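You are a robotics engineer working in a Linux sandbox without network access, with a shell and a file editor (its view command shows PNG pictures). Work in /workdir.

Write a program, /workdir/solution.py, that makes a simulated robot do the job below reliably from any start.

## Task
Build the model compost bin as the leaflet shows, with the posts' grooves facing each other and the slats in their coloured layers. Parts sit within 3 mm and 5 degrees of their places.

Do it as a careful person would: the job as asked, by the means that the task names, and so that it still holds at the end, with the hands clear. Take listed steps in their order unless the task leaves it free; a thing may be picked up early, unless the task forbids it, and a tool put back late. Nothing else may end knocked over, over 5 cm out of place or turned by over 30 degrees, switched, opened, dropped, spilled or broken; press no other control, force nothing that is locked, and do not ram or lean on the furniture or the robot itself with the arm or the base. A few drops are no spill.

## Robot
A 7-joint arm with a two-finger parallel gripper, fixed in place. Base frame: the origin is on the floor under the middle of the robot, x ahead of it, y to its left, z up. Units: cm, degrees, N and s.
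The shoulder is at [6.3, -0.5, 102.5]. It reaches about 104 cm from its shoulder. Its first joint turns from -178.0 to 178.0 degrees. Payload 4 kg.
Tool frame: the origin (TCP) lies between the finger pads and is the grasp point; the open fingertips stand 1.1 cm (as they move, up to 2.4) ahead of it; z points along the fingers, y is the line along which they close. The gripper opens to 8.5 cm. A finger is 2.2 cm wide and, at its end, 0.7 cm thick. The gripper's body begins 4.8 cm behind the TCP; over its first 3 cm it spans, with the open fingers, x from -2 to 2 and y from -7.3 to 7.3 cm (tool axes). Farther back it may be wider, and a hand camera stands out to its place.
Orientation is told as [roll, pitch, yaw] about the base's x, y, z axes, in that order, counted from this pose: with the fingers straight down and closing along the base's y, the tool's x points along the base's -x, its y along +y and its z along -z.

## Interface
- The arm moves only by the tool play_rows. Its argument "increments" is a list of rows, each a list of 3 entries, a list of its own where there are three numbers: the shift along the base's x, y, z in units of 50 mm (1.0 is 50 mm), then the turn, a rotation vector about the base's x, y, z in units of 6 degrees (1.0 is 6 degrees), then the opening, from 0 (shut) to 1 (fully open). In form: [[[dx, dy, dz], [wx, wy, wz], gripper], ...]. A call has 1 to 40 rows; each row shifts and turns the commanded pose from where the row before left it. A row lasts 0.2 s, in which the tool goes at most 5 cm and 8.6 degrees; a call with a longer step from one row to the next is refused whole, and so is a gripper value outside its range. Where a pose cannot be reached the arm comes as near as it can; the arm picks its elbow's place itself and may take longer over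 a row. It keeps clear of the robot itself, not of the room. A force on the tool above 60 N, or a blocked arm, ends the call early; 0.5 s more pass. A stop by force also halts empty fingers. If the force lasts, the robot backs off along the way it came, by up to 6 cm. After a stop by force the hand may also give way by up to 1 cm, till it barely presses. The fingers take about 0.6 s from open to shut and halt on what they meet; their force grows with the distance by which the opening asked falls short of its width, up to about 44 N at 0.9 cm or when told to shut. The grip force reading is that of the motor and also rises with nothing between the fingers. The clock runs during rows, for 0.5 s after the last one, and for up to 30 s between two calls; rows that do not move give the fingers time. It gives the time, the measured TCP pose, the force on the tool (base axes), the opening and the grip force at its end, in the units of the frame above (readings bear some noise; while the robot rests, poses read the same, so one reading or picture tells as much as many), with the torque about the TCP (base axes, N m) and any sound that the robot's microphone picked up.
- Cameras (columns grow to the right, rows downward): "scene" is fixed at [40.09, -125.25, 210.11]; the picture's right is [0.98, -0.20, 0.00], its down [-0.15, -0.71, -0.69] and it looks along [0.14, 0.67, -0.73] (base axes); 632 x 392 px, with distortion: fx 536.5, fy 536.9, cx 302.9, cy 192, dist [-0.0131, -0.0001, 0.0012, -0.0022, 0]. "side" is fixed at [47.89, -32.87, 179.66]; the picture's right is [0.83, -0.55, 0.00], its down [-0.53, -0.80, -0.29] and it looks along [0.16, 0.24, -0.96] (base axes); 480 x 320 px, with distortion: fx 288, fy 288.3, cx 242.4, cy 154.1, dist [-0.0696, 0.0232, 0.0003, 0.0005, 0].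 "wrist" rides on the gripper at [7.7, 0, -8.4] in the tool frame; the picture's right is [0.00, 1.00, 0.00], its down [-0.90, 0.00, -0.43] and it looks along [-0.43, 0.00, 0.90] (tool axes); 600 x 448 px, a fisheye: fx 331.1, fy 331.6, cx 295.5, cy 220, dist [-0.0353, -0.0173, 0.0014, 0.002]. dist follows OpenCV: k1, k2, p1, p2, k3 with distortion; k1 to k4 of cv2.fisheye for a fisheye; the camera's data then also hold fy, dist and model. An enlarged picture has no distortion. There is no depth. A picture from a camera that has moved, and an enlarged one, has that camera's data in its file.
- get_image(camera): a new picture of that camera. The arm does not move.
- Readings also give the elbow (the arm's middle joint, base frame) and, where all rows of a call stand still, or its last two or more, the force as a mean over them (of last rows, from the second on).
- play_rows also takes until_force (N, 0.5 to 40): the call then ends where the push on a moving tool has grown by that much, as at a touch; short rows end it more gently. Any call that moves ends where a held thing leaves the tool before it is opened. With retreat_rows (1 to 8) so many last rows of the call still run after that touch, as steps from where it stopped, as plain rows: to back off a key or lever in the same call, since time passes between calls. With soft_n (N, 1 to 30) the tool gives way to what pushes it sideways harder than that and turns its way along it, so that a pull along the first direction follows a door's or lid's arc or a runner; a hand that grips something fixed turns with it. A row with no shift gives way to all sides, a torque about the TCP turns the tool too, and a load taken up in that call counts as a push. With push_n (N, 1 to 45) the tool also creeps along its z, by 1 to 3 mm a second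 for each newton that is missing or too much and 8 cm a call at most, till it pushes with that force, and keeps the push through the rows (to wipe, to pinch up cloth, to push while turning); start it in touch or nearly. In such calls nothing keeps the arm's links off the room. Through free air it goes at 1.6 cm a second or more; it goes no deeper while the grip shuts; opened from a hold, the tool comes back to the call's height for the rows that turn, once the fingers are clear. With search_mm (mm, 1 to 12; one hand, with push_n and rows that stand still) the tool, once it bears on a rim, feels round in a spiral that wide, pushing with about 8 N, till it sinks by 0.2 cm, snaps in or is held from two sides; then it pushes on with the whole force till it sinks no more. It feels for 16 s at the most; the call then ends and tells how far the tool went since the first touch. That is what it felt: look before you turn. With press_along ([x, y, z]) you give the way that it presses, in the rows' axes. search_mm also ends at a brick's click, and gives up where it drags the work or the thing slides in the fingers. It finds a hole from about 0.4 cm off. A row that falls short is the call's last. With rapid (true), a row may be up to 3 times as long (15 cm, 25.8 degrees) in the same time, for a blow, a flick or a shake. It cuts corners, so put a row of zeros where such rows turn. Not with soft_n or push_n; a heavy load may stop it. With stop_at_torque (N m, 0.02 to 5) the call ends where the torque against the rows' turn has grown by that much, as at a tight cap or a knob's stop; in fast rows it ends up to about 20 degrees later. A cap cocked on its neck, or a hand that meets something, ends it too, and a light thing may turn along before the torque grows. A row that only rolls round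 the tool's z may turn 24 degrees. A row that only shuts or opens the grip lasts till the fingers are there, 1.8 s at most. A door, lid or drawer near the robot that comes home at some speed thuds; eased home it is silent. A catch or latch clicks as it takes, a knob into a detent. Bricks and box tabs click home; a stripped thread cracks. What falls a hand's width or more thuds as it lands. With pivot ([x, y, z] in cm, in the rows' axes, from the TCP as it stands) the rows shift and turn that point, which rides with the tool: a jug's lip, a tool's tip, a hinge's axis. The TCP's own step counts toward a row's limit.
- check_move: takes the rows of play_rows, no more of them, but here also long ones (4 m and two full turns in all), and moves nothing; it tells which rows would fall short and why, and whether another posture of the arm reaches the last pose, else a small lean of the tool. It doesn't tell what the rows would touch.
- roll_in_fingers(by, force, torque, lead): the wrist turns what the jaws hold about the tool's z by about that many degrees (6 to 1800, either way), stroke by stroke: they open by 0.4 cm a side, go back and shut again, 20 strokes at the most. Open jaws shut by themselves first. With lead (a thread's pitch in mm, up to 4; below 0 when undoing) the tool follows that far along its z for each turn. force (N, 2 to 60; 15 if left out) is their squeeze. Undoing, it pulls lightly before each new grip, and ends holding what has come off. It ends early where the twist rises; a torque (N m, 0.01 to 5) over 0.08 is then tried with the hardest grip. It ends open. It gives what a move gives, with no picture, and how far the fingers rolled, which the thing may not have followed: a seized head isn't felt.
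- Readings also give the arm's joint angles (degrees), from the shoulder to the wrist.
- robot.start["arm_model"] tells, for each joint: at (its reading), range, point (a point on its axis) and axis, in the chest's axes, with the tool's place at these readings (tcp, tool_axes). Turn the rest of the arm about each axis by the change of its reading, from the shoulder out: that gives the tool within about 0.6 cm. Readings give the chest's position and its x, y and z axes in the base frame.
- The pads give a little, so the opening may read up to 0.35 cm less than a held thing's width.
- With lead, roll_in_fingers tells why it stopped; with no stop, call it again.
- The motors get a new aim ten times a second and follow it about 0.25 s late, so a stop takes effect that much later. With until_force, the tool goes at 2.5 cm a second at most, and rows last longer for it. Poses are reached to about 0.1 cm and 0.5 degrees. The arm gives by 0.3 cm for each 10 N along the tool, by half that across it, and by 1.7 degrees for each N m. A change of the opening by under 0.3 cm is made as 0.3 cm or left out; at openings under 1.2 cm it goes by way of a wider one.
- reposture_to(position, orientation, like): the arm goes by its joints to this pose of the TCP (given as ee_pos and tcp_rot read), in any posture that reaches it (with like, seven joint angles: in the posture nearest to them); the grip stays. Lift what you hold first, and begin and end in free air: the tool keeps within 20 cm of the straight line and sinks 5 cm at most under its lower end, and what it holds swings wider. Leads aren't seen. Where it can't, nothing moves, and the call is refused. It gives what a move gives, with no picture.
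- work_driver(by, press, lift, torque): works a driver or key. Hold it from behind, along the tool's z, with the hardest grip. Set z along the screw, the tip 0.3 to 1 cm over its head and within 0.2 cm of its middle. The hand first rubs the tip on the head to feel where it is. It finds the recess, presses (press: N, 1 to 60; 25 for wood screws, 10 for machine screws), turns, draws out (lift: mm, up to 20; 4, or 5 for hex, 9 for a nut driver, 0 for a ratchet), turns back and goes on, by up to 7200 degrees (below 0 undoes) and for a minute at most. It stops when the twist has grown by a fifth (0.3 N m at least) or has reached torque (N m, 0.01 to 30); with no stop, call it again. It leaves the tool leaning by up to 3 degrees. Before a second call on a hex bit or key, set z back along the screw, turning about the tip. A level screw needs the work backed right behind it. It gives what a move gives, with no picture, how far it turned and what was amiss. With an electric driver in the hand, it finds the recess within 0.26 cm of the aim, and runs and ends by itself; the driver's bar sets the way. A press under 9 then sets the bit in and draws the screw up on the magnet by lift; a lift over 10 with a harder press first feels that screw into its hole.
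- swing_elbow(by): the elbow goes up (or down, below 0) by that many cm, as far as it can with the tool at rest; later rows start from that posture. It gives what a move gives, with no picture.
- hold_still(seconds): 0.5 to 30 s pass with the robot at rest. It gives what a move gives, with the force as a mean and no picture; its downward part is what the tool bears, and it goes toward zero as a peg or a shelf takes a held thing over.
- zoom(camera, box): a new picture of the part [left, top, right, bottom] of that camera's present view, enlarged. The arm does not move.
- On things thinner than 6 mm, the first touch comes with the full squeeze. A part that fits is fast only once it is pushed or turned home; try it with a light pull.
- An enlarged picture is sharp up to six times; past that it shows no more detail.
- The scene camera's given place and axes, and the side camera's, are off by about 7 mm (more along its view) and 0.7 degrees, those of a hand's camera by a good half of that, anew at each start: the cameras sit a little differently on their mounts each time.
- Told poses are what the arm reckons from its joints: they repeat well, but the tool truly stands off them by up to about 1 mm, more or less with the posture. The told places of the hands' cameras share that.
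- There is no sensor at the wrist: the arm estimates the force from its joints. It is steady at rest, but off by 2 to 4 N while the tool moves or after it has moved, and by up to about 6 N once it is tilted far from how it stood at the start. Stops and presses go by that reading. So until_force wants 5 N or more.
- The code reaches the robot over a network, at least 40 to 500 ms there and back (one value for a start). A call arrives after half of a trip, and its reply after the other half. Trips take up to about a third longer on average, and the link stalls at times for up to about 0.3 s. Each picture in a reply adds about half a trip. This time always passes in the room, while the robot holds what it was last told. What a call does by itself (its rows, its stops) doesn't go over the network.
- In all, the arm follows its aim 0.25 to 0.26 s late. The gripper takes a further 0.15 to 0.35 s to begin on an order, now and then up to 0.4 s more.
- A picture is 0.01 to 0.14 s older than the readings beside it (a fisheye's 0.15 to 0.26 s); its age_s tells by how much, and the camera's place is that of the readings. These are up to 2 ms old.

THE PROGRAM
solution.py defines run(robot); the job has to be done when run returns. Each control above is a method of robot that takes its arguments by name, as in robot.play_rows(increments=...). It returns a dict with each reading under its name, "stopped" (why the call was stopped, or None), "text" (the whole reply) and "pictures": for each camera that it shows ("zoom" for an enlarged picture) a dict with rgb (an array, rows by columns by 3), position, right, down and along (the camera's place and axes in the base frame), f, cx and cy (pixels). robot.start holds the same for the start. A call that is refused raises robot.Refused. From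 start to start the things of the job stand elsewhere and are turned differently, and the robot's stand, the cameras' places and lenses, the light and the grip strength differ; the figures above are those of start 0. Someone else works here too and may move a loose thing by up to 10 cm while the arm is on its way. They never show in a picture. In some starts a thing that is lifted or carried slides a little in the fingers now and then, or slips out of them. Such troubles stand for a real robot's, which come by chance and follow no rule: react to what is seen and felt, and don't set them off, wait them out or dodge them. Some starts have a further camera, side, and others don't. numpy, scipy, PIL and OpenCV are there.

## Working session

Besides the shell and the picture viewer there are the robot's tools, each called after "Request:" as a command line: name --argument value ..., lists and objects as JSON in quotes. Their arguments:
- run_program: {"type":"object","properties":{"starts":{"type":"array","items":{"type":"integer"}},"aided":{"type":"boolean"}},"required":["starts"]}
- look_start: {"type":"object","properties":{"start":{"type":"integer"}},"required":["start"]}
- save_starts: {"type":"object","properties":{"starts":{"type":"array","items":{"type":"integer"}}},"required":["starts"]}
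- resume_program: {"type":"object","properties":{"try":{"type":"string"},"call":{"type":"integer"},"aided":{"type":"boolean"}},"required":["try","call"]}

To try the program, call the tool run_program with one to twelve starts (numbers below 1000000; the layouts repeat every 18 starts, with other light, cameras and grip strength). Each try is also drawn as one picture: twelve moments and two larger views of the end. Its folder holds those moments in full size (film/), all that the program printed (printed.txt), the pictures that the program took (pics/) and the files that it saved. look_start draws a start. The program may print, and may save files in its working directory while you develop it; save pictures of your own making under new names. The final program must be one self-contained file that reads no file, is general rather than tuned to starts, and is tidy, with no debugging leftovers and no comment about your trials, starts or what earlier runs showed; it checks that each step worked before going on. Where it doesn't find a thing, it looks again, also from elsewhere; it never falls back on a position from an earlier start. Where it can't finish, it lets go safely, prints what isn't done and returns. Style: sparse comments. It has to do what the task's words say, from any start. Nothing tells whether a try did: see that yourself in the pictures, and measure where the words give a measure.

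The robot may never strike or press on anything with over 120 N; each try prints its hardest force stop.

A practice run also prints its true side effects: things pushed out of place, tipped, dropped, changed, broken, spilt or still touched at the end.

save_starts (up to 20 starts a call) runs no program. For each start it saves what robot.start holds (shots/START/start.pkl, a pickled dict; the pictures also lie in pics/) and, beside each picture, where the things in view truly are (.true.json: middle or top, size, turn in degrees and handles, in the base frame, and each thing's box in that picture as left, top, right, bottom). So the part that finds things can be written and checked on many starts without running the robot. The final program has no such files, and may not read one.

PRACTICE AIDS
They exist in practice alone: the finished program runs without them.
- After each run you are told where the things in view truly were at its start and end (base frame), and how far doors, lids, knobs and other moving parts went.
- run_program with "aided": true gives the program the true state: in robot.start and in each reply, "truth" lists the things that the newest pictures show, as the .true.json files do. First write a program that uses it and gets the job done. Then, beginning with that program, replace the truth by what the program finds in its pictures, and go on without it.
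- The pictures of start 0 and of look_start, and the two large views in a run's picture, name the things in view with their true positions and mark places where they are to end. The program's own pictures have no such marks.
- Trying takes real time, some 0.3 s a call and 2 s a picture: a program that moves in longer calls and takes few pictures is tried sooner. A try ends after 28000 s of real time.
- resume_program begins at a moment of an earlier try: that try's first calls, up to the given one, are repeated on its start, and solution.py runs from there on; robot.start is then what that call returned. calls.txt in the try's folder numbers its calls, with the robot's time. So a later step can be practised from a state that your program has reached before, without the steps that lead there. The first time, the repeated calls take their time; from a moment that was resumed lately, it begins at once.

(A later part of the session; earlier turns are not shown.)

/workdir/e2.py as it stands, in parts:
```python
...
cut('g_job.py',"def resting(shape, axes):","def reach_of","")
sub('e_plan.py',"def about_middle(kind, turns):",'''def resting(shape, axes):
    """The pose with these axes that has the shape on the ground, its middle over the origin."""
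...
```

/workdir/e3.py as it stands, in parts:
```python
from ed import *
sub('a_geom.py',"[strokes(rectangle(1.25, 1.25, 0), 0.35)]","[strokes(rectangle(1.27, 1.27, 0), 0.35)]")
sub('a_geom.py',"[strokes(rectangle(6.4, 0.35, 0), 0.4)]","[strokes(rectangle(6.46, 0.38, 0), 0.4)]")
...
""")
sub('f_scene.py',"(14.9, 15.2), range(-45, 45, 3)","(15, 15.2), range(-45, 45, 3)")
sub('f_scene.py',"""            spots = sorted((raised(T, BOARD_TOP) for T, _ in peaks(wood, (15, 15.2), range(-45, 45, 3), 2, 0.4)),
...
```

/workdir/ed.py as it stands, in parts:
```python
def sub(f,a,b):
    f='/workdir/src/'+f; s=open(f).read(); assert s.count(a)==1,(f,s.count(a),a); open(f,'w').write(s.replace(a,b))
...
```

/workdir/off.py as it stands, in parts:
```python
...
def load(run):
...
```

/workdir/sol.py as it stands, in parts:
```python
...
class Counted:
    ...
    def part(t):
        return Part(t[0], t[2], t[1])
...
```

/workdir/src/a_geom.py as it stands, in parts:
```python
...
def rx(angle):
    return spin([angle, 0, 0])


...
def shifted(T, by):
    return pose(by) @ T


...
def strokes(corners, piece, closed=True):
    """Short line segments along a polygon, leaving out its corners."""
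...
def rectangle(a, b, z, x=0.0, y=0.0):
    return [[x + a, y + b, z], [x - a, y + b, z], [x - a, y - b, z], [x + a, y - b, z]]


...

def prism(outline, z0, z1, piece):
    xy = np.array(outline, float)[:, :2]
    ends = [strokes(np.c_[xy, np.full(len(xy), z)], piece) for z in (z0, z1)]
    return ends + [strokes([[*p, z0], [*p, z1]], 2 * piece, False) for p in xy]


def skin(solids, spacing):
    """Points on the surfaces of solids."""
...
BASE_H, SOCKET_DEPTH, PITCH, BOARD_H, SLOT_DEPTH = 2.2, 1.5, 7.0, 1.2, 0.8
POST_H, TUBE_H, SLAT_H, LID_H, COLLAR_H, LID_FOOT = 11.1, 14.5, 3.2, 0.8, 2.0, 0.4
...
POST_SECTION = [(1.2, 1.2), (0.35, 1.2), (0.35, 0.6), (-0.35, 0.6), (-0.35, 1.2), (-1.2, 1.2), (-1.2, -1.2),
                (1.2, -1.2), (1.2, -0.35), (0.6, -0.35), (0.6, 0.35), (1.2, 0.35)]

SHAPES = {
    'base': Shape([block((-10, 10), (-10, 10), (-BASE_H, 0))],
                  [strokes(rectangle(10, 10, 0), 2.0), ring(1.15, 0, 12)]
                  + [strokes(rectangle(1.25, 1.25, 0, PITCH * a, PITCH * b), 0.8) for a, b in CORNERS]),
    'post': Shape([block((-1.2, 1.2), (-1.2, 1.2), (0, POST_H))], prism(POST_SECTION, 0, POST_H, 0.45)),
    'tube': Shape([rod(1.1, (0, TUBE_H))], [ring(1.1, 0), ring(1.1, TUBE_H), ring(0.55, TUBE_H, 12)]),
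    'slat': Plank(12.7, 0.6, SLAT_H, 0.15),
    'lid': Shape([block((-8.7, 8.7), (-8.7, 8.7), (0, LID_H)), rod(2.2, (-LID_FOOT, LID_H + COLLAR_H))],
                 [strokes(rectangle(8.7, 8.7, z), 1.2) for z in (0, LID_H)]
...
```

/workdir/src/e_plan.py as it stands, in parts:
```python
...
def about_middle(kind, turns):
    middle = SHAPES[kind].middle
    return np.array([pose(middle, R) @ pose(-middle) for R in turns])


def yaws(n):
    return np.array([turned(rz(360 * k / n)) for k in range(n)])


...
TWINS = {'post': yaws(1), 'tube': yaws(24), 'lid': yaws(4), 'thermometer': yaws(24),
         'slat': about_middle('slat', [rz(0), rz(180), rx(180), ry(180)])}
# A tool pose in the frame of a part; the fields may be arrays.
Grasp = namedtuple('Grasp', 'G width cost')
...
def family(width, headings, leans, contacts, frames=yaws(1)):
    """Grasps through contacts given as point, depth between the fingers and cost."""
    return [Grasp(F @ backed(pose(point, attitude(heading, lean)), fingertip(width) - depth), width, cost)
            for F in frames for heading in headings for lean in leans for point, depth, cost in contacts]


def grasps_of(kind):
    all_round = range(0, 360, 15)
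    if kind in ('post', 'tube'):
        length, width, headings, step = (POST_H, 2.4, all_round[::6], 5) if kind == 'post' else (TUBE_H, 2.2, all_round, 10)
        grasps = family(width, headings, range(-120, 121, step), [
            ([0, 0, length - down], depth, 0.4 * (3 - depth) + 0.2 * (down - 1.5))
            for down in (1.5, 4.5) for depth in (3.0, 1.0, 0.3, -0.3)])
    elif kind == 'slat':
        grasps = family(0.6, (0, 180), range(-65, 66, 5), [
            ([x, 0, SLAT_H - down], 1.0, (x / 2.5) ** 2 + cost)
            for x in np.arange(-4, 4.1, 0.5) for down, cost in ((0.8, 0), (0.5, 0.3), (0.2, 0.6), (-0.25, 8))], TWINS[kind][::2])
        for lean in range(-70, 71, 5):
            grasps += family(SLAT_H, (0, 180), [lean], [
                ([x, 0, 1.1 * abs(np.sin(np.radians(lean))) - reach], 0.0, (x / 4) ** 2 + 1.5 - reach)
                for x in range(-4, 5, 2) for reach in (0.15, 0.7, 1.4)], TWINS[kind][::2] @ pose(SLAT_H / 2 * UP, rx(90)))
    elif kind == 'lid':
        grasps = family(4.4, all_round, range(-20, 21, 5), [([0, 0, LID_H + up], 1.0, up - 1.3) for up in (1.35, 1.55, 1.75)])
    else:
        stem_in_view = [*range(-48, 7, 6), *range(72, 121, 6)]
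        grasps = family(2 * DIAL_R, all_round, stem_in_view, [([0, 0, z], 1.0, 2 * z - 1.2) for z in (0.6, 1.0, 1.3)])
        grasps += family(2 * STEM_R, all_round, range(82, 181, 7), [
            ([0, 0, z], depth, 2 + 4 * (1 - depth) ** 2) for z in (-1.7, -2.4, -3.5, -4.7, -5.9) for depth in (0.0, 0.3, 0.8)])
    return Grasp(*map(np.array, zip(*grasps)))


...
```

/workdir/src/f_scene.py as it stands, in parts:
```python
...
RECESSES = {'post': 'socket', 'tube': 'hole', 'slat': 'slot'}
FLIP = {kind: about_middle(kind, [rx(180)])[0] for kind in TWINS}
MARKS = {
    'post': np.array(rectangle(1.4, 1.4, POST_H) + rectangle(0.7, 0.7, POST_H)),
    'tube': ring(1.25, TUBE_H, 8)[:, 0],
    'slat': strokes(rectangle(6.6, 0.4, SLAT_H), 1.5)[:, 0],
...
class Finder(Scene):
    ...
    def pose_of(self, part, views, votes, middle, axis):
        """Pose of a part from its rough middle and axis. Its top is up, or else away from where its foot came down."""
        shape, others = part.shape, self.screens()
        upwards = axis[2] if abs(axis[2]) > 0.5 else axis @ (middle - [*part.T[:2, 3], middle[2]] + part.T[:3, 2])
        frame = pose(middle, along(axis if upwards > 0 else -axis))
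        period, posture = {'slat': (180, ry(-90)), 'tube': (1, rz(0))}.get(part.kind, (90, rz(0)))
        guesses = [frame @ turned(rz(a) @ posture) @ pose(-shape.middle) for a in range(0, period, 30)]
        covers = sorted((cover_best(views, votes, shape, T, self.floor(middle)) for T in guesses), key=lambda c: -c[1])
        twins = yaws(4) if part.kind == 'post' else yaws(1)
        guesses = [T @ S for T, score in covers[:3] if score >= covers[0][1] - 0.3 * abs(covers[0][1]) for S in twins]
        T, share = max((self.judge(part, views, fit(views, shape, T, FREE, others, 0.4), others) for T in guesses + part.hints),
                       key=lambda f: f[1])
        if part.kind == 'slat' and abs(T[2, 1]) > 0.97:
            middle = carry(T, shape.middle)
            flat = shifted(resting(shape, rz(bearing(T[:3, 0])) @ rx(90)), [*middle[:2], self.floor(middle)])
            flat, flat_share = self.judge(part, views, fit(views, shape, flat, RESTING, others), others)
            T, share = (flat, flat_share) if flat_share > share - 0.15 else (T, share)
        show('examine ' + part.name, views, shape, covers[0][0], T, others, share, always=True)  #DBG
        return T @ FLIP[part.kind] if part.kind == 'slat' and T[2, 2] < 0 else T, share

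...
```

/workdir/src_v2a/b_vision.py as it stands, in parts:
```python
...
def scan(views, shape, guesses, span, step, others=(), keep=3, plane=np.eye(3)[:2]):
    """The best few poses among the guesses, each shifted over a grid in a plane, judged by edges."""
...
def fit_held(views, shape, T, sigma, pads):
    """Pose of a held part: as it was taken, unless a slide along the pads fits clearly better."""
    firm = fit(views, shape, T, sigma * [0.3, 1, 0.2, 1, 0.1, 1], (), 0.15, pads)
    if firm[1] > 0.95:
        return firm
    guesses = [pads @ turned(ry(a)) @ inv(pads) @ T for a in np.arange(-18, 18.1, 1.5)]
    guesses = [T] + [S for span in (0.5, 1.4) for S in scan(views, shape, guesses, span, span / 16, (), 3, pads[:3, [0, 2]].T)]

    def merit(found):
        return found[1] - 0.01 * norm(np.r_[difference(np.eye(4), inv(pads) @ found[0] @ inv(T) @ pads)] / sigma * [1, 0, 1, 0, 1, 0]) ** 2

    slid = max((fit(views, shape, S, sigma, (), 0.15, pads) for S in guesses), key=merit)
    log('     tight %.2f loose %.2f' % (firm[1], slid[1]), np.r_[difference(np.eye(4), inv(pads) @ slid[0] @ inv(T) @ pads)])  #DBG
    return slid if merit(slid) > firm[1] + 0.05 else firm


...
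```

View /workdir/view/m.png

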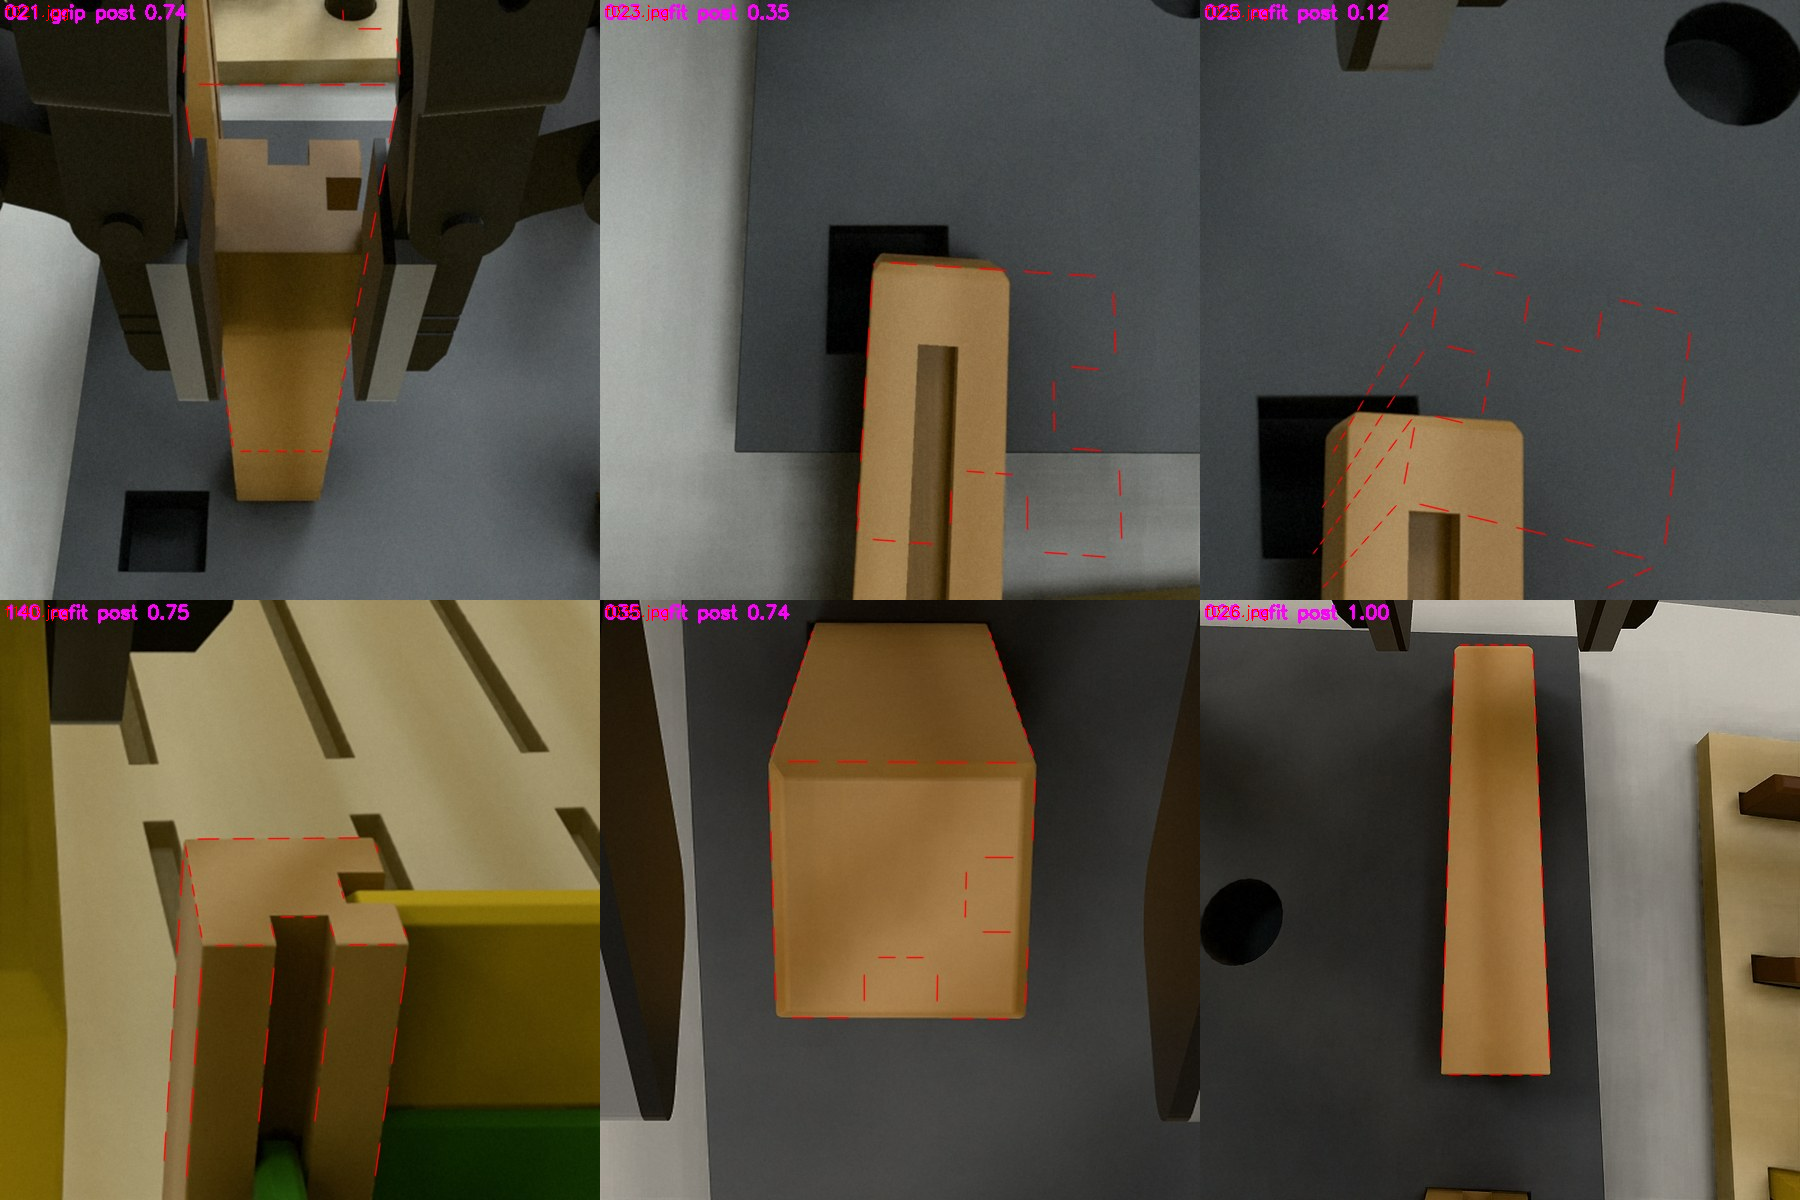

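```bash
cd /workdir && grep -n "examine tube\|keep tube" runs/01[6-9]_start*/log.txt | cut -c1-170
```

```text
runs/017_start13/log.txt:365:  [038] examine tube share 0.84 shot 62 [ 52.69 -22.82  74.44] 10.6 moved [ 0.02 -0.02  0.38  0.34 -1.15 70.77]
runs/017_start13/log.txt:366:   keep tube 0.84 gap -0.57 [ 52.7  -22.85  81.69] [0.98 0.18 0.  ] [-0. -0.  1.] 
runs/017_start3/log.txt:948:  [146] examine tube share 0.87 shot 195 [ 56.71 -10.02  74.92] -3.3 moved [  5.11   8.6   -1.26  -5.34 -90.01  -3.57]
runs/017_start3/log.txt:949:   keep tube 0.87 gap -0.99 [56.75 -9.85 82.16] [ 1.   -0.06  0.  ] [-0.    0.02  1.  ] 
runs/017_start3/log.txt:960:  [149] examine tube share 0.81 shot 202 [56.49 -9.43 74.91] -13.2 moved [  -0.43    0.32   -6.27    1.11    0.83 -139.14]
runs/017_start3/log.txt:961:   keep tube 0.81 gap -1.00 [56.62 -9.55 82.15] [ 0.97 -0.23 -0.02] [ 0.01 -0.02  1.  ] 
runs/017_start7/log.txt:313:  [027] examine tube share 0.77 shot 50 [ 47.32 -27.01  74.48] 10.9 moved [ -0.1    0.02   0.34   0.04  -0.32 -94.34]
runs/017_start7/log.txt:314:   keep tube 0.77 gap -0.54 [ 47.36 -27.02  81.73] [ 0.98  0.19 -0.  ] [ 0. -0.  1.] 
runs/017_start8/log.txt:386:  [033] examine tube share 0.86 shot 67 [ 53.98 -13.48  77.45] 36.0 moved [-0.01  0.04  0.33 -5.06  4.88  1.23]
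runs/017_start8/log.txt:387:   keep tube 0.86 gap -0.10 [49.48 -7.8  77.37] [ 0.12  0.08 -0.99] [-0.62  0.78 -0.01] 
```

```bash
cd /workdir && grep -n "refit tube\|grip tube" runs/017_start8/log.txt | head -8 | cut -c1-120; python - <<'EOF'
import cv2,numpy as np
from off import *
d=load('017_start8')
ims=[cv2.imread(d['files'][k])[::-1,::-1] for k in range(63,69)]
ims=[(255*(cv2.resize(i,(600,600))/255.)**0.55).astype(np.uint8) for i in ims]
cv2.imwrite('view/m.png',np.vstack([np.hstack(ims[:3]),np.hstack(ims[3:])]))
EOF
```

```text
16:  (refit tube share 0.83) [ 51.77 -17.21  74.47] 5.2
367:  [031] refit tube share 0.93 shot 59 [ 51.76 -17.27  74.51] 5.0 moved [-0.02 -0.05  0.05 -0.12  0.31 -0.17]
370:  [032] refit tube share 0.83 shot 60 [ 51.74 -17.26  74.49] 4.7 moved [-0.02  0.01 -0.03 -0.03  0.02 -0.35]
392:  [034] refit tube share 0.69 shot 68 [ 54.07 -13.58  77.32] 38.5 moved [ 0.09 -0.09 -0.13  0.3   0.24 -0.14]
398:  [035] refit tube share 0.70 shot 68 [ 54.07 -13.58  77.32] 38.5 moved [ 0.09 -0.09 -0.13  0.31  0.24 -0.14]
401:  [036] refit tube share 0.80 shot 69 [ 54.13 -13.63  77.34] 38.4 moved [ 0.06 -0.05  0.02 -0.02 -0.02  0.08]
408:  [038] grip tube share 0.97 shot 71 [51.89 -0.01 87.22] -110.7 moved [-0.08  0.01  0.2   0.19  0.31  0.73]
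415:  [039] refit tube share 0.61 shot 72 [51.68  0.37 74.77] -110.8 moved [ 0.03  0.04 -0.07 -0.11  0.04 -0.13]
```

View /workdir/view/m.png

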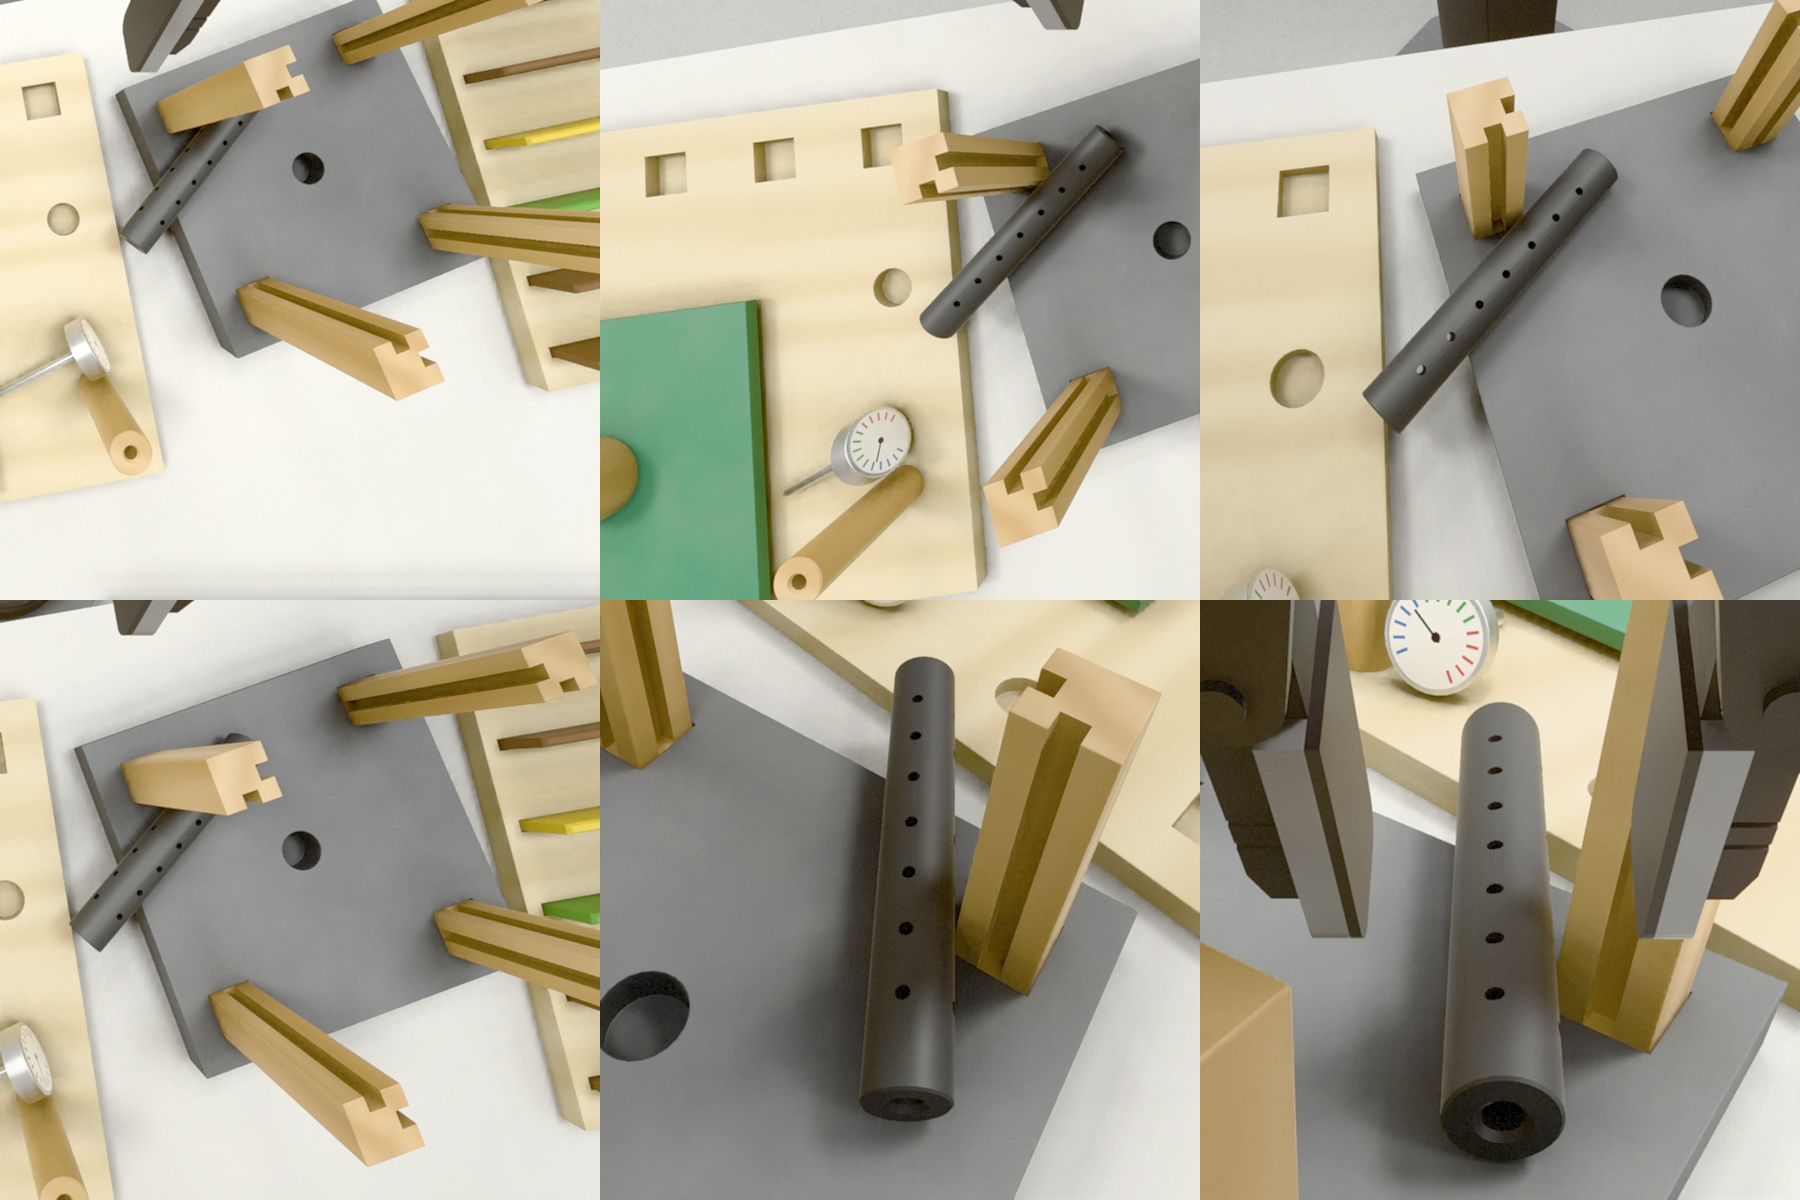

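```bash
cd /workdir && cp -r src src_v2b && cat ed.py && cat > e4.py <<'EOF'
from ed import *
# post with a solid foot
sub('a_geom.py','''def prism(outline, z0, z1, piece):
    xy = np.array(outline, float)[:, :2]
    ends = [strokes(np.c_[xy, np.full(len(xy), z)], piece) for z in (z0, z1)]
    return ends + [strokes([[*p, z0], [*p, z1]], 2 * piece, False) for p in xy]


''','')
sub('a_geom.py','''                (1.2, -1.2), (1.2, -0.35), (0.6, -0.35), (0.6, 0.35), (1.2, 0.35)]
''','''                (1.2, -1.2), (1.2, -0.35), (0.6, -0.35), (0.6, 0.35), (1.2, 0.35)]


def post_edges():
    """The grooves are open at the top and end above the foot."""
    lines = [strokes([[*p, POST_H] for p in POST_SECTION], 0.45), strokes(rectangle(1.2, 1.2, 0), 0.45)]
    lines += [strokes([[x, y, 0 if abs(x) == abs(y) else SOCKET_DEPTH], [x, y, POST_H]], 0.9, False) for x, y in POST_SECTION]
    return lines + [strokes([[*POST_SECTION[k], SOCKET_DEPTH] for k in ends], 0.25, False) for ends in ((1, 4), (8, 11))]

''')
sub('a_geom.py',"prism(POST_SECTION, 0, POST_H, 0.45)","post_edges()")
sub('b_vision.py','''    guesses = [T] + [S for span in (0.5, 1.4) for S in scan(views, shape, guesses, span, span / 16, (), 3, pads[:3, [0, 2]].T)]
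''','''    plane = pads[:3, [0, 2]].T
    sunk = [shifted(S, 2.4 * plane[1]) for S in guesses]
    guesses = [T] + [S for around, span in ((guesses, 0.5), (guesses, 1.4), (sunk, 1.2))
                     for S in scan(views, shape, around, span, span / 16, (), 3, plane)]
''')
sub('e_plan.py','''            for down in (1.5, 4.5) for depth in (3.0, 1.0, 0.3, -0.3)])
''','''            for down in (1.5, 4.5) for depth in (3.0, 1.0, 0.3, -0.3)])
        if kind == 'post':
            grasps += family(width, headings, range(-70, 71, 5), [([0, 0, length - 1.5], 1.0, 6.0)], [FLIP[kind]])
''')
sub('e_plan.py','''# A tool pose in the frame''','''FLIP = {kind: about_middle(kind, [rx(180)])[0] for kind in TWINS}
# Turns that change no more than where a post has its grooves.
POST_TURNS = np.r_[yaws(4), yaws(4) @ FLIP['post']]
# A tool pose in the frame''')
sub('f_scene.py',"FLIP = {kind: about_middle(kind, [rx(180)])[0] for kind in TWINS}\n","")
sub('f_scene.py',"twins = yaws(4) if part.kind == 'post' else yaws(1)","twins = POST_TURNS if part.kind == 'post' else yaws(1)")
EOF
python e4.py && python build.py --lib && cat t_ex.py
```

```text
def sub(f,a,b):
    f='/workdir/src/'+f; s=open(f).read(); assert s.count(a)==1,(f,s.count(a),a); open(f,'w').write(s.replace(a,b))
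def cut(f,a,b,new):
    """replace from the start of a up to (not including) b"""
    f='/workdir/src/'+f; s=open(f).read(); assert s.count(a)==1,(f,s.count(a),a); i=s.index(a); k=s.index(b,i+1) if b else len(s); open(f,'w').write(s[:i]+new+s[k:])
2183 lines
# re-run the examine step of earlier runs offline and compare with the truth
from off import *
import sys
sol.log=lambda *a:None; sol.show=lambda *a,**k:None
for run in sys.argv[1:]:
    d=load(run)
    for L in d['lumps'] or []:
        if L['kind']!='slat': continue
        j=bare(d,L['scene'])
        for p in j.fixtures:
            p.T=p.T.copy(); p.T[2,3]=75.2
        part=Part(L['kind'],L['T'],L['colour']); part.hints=[]
        views=[d['view'](k) for k in L['shots']]
        things = [p for p in j.parts() if p.kind not in FLAT + ('lid',)]
        alike, screens = ([s for p in things if (p.material in ALIKE[part.material]) == same for s in p.solids(0.15)] for same in (True, False))
        votes = [evidence(v, part.material, alike, screens) for v in views]
        found = lump(views, votes, L['centre'], j.world())
        if not found: print(run,'none'); continue
        T,share=j.pose_of(part,views,votes,found[0],found[1][2])
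        c=carry(T,part.shape.middle)
        t=min([t for t in L['truth'] if 'slat' in t['name']],key=lambda t:norm(np.array(t['centre'])-c))
        print(run,L['shots'][0],'share %.2f'%share,'err',np.array(t['centre'])-c,'tilt %.1f true'%slant(T[:3,2]),t['tilt'],'long %.1f'%slant(T[:3,0]),t['foot_top_z'],flush=True)
```

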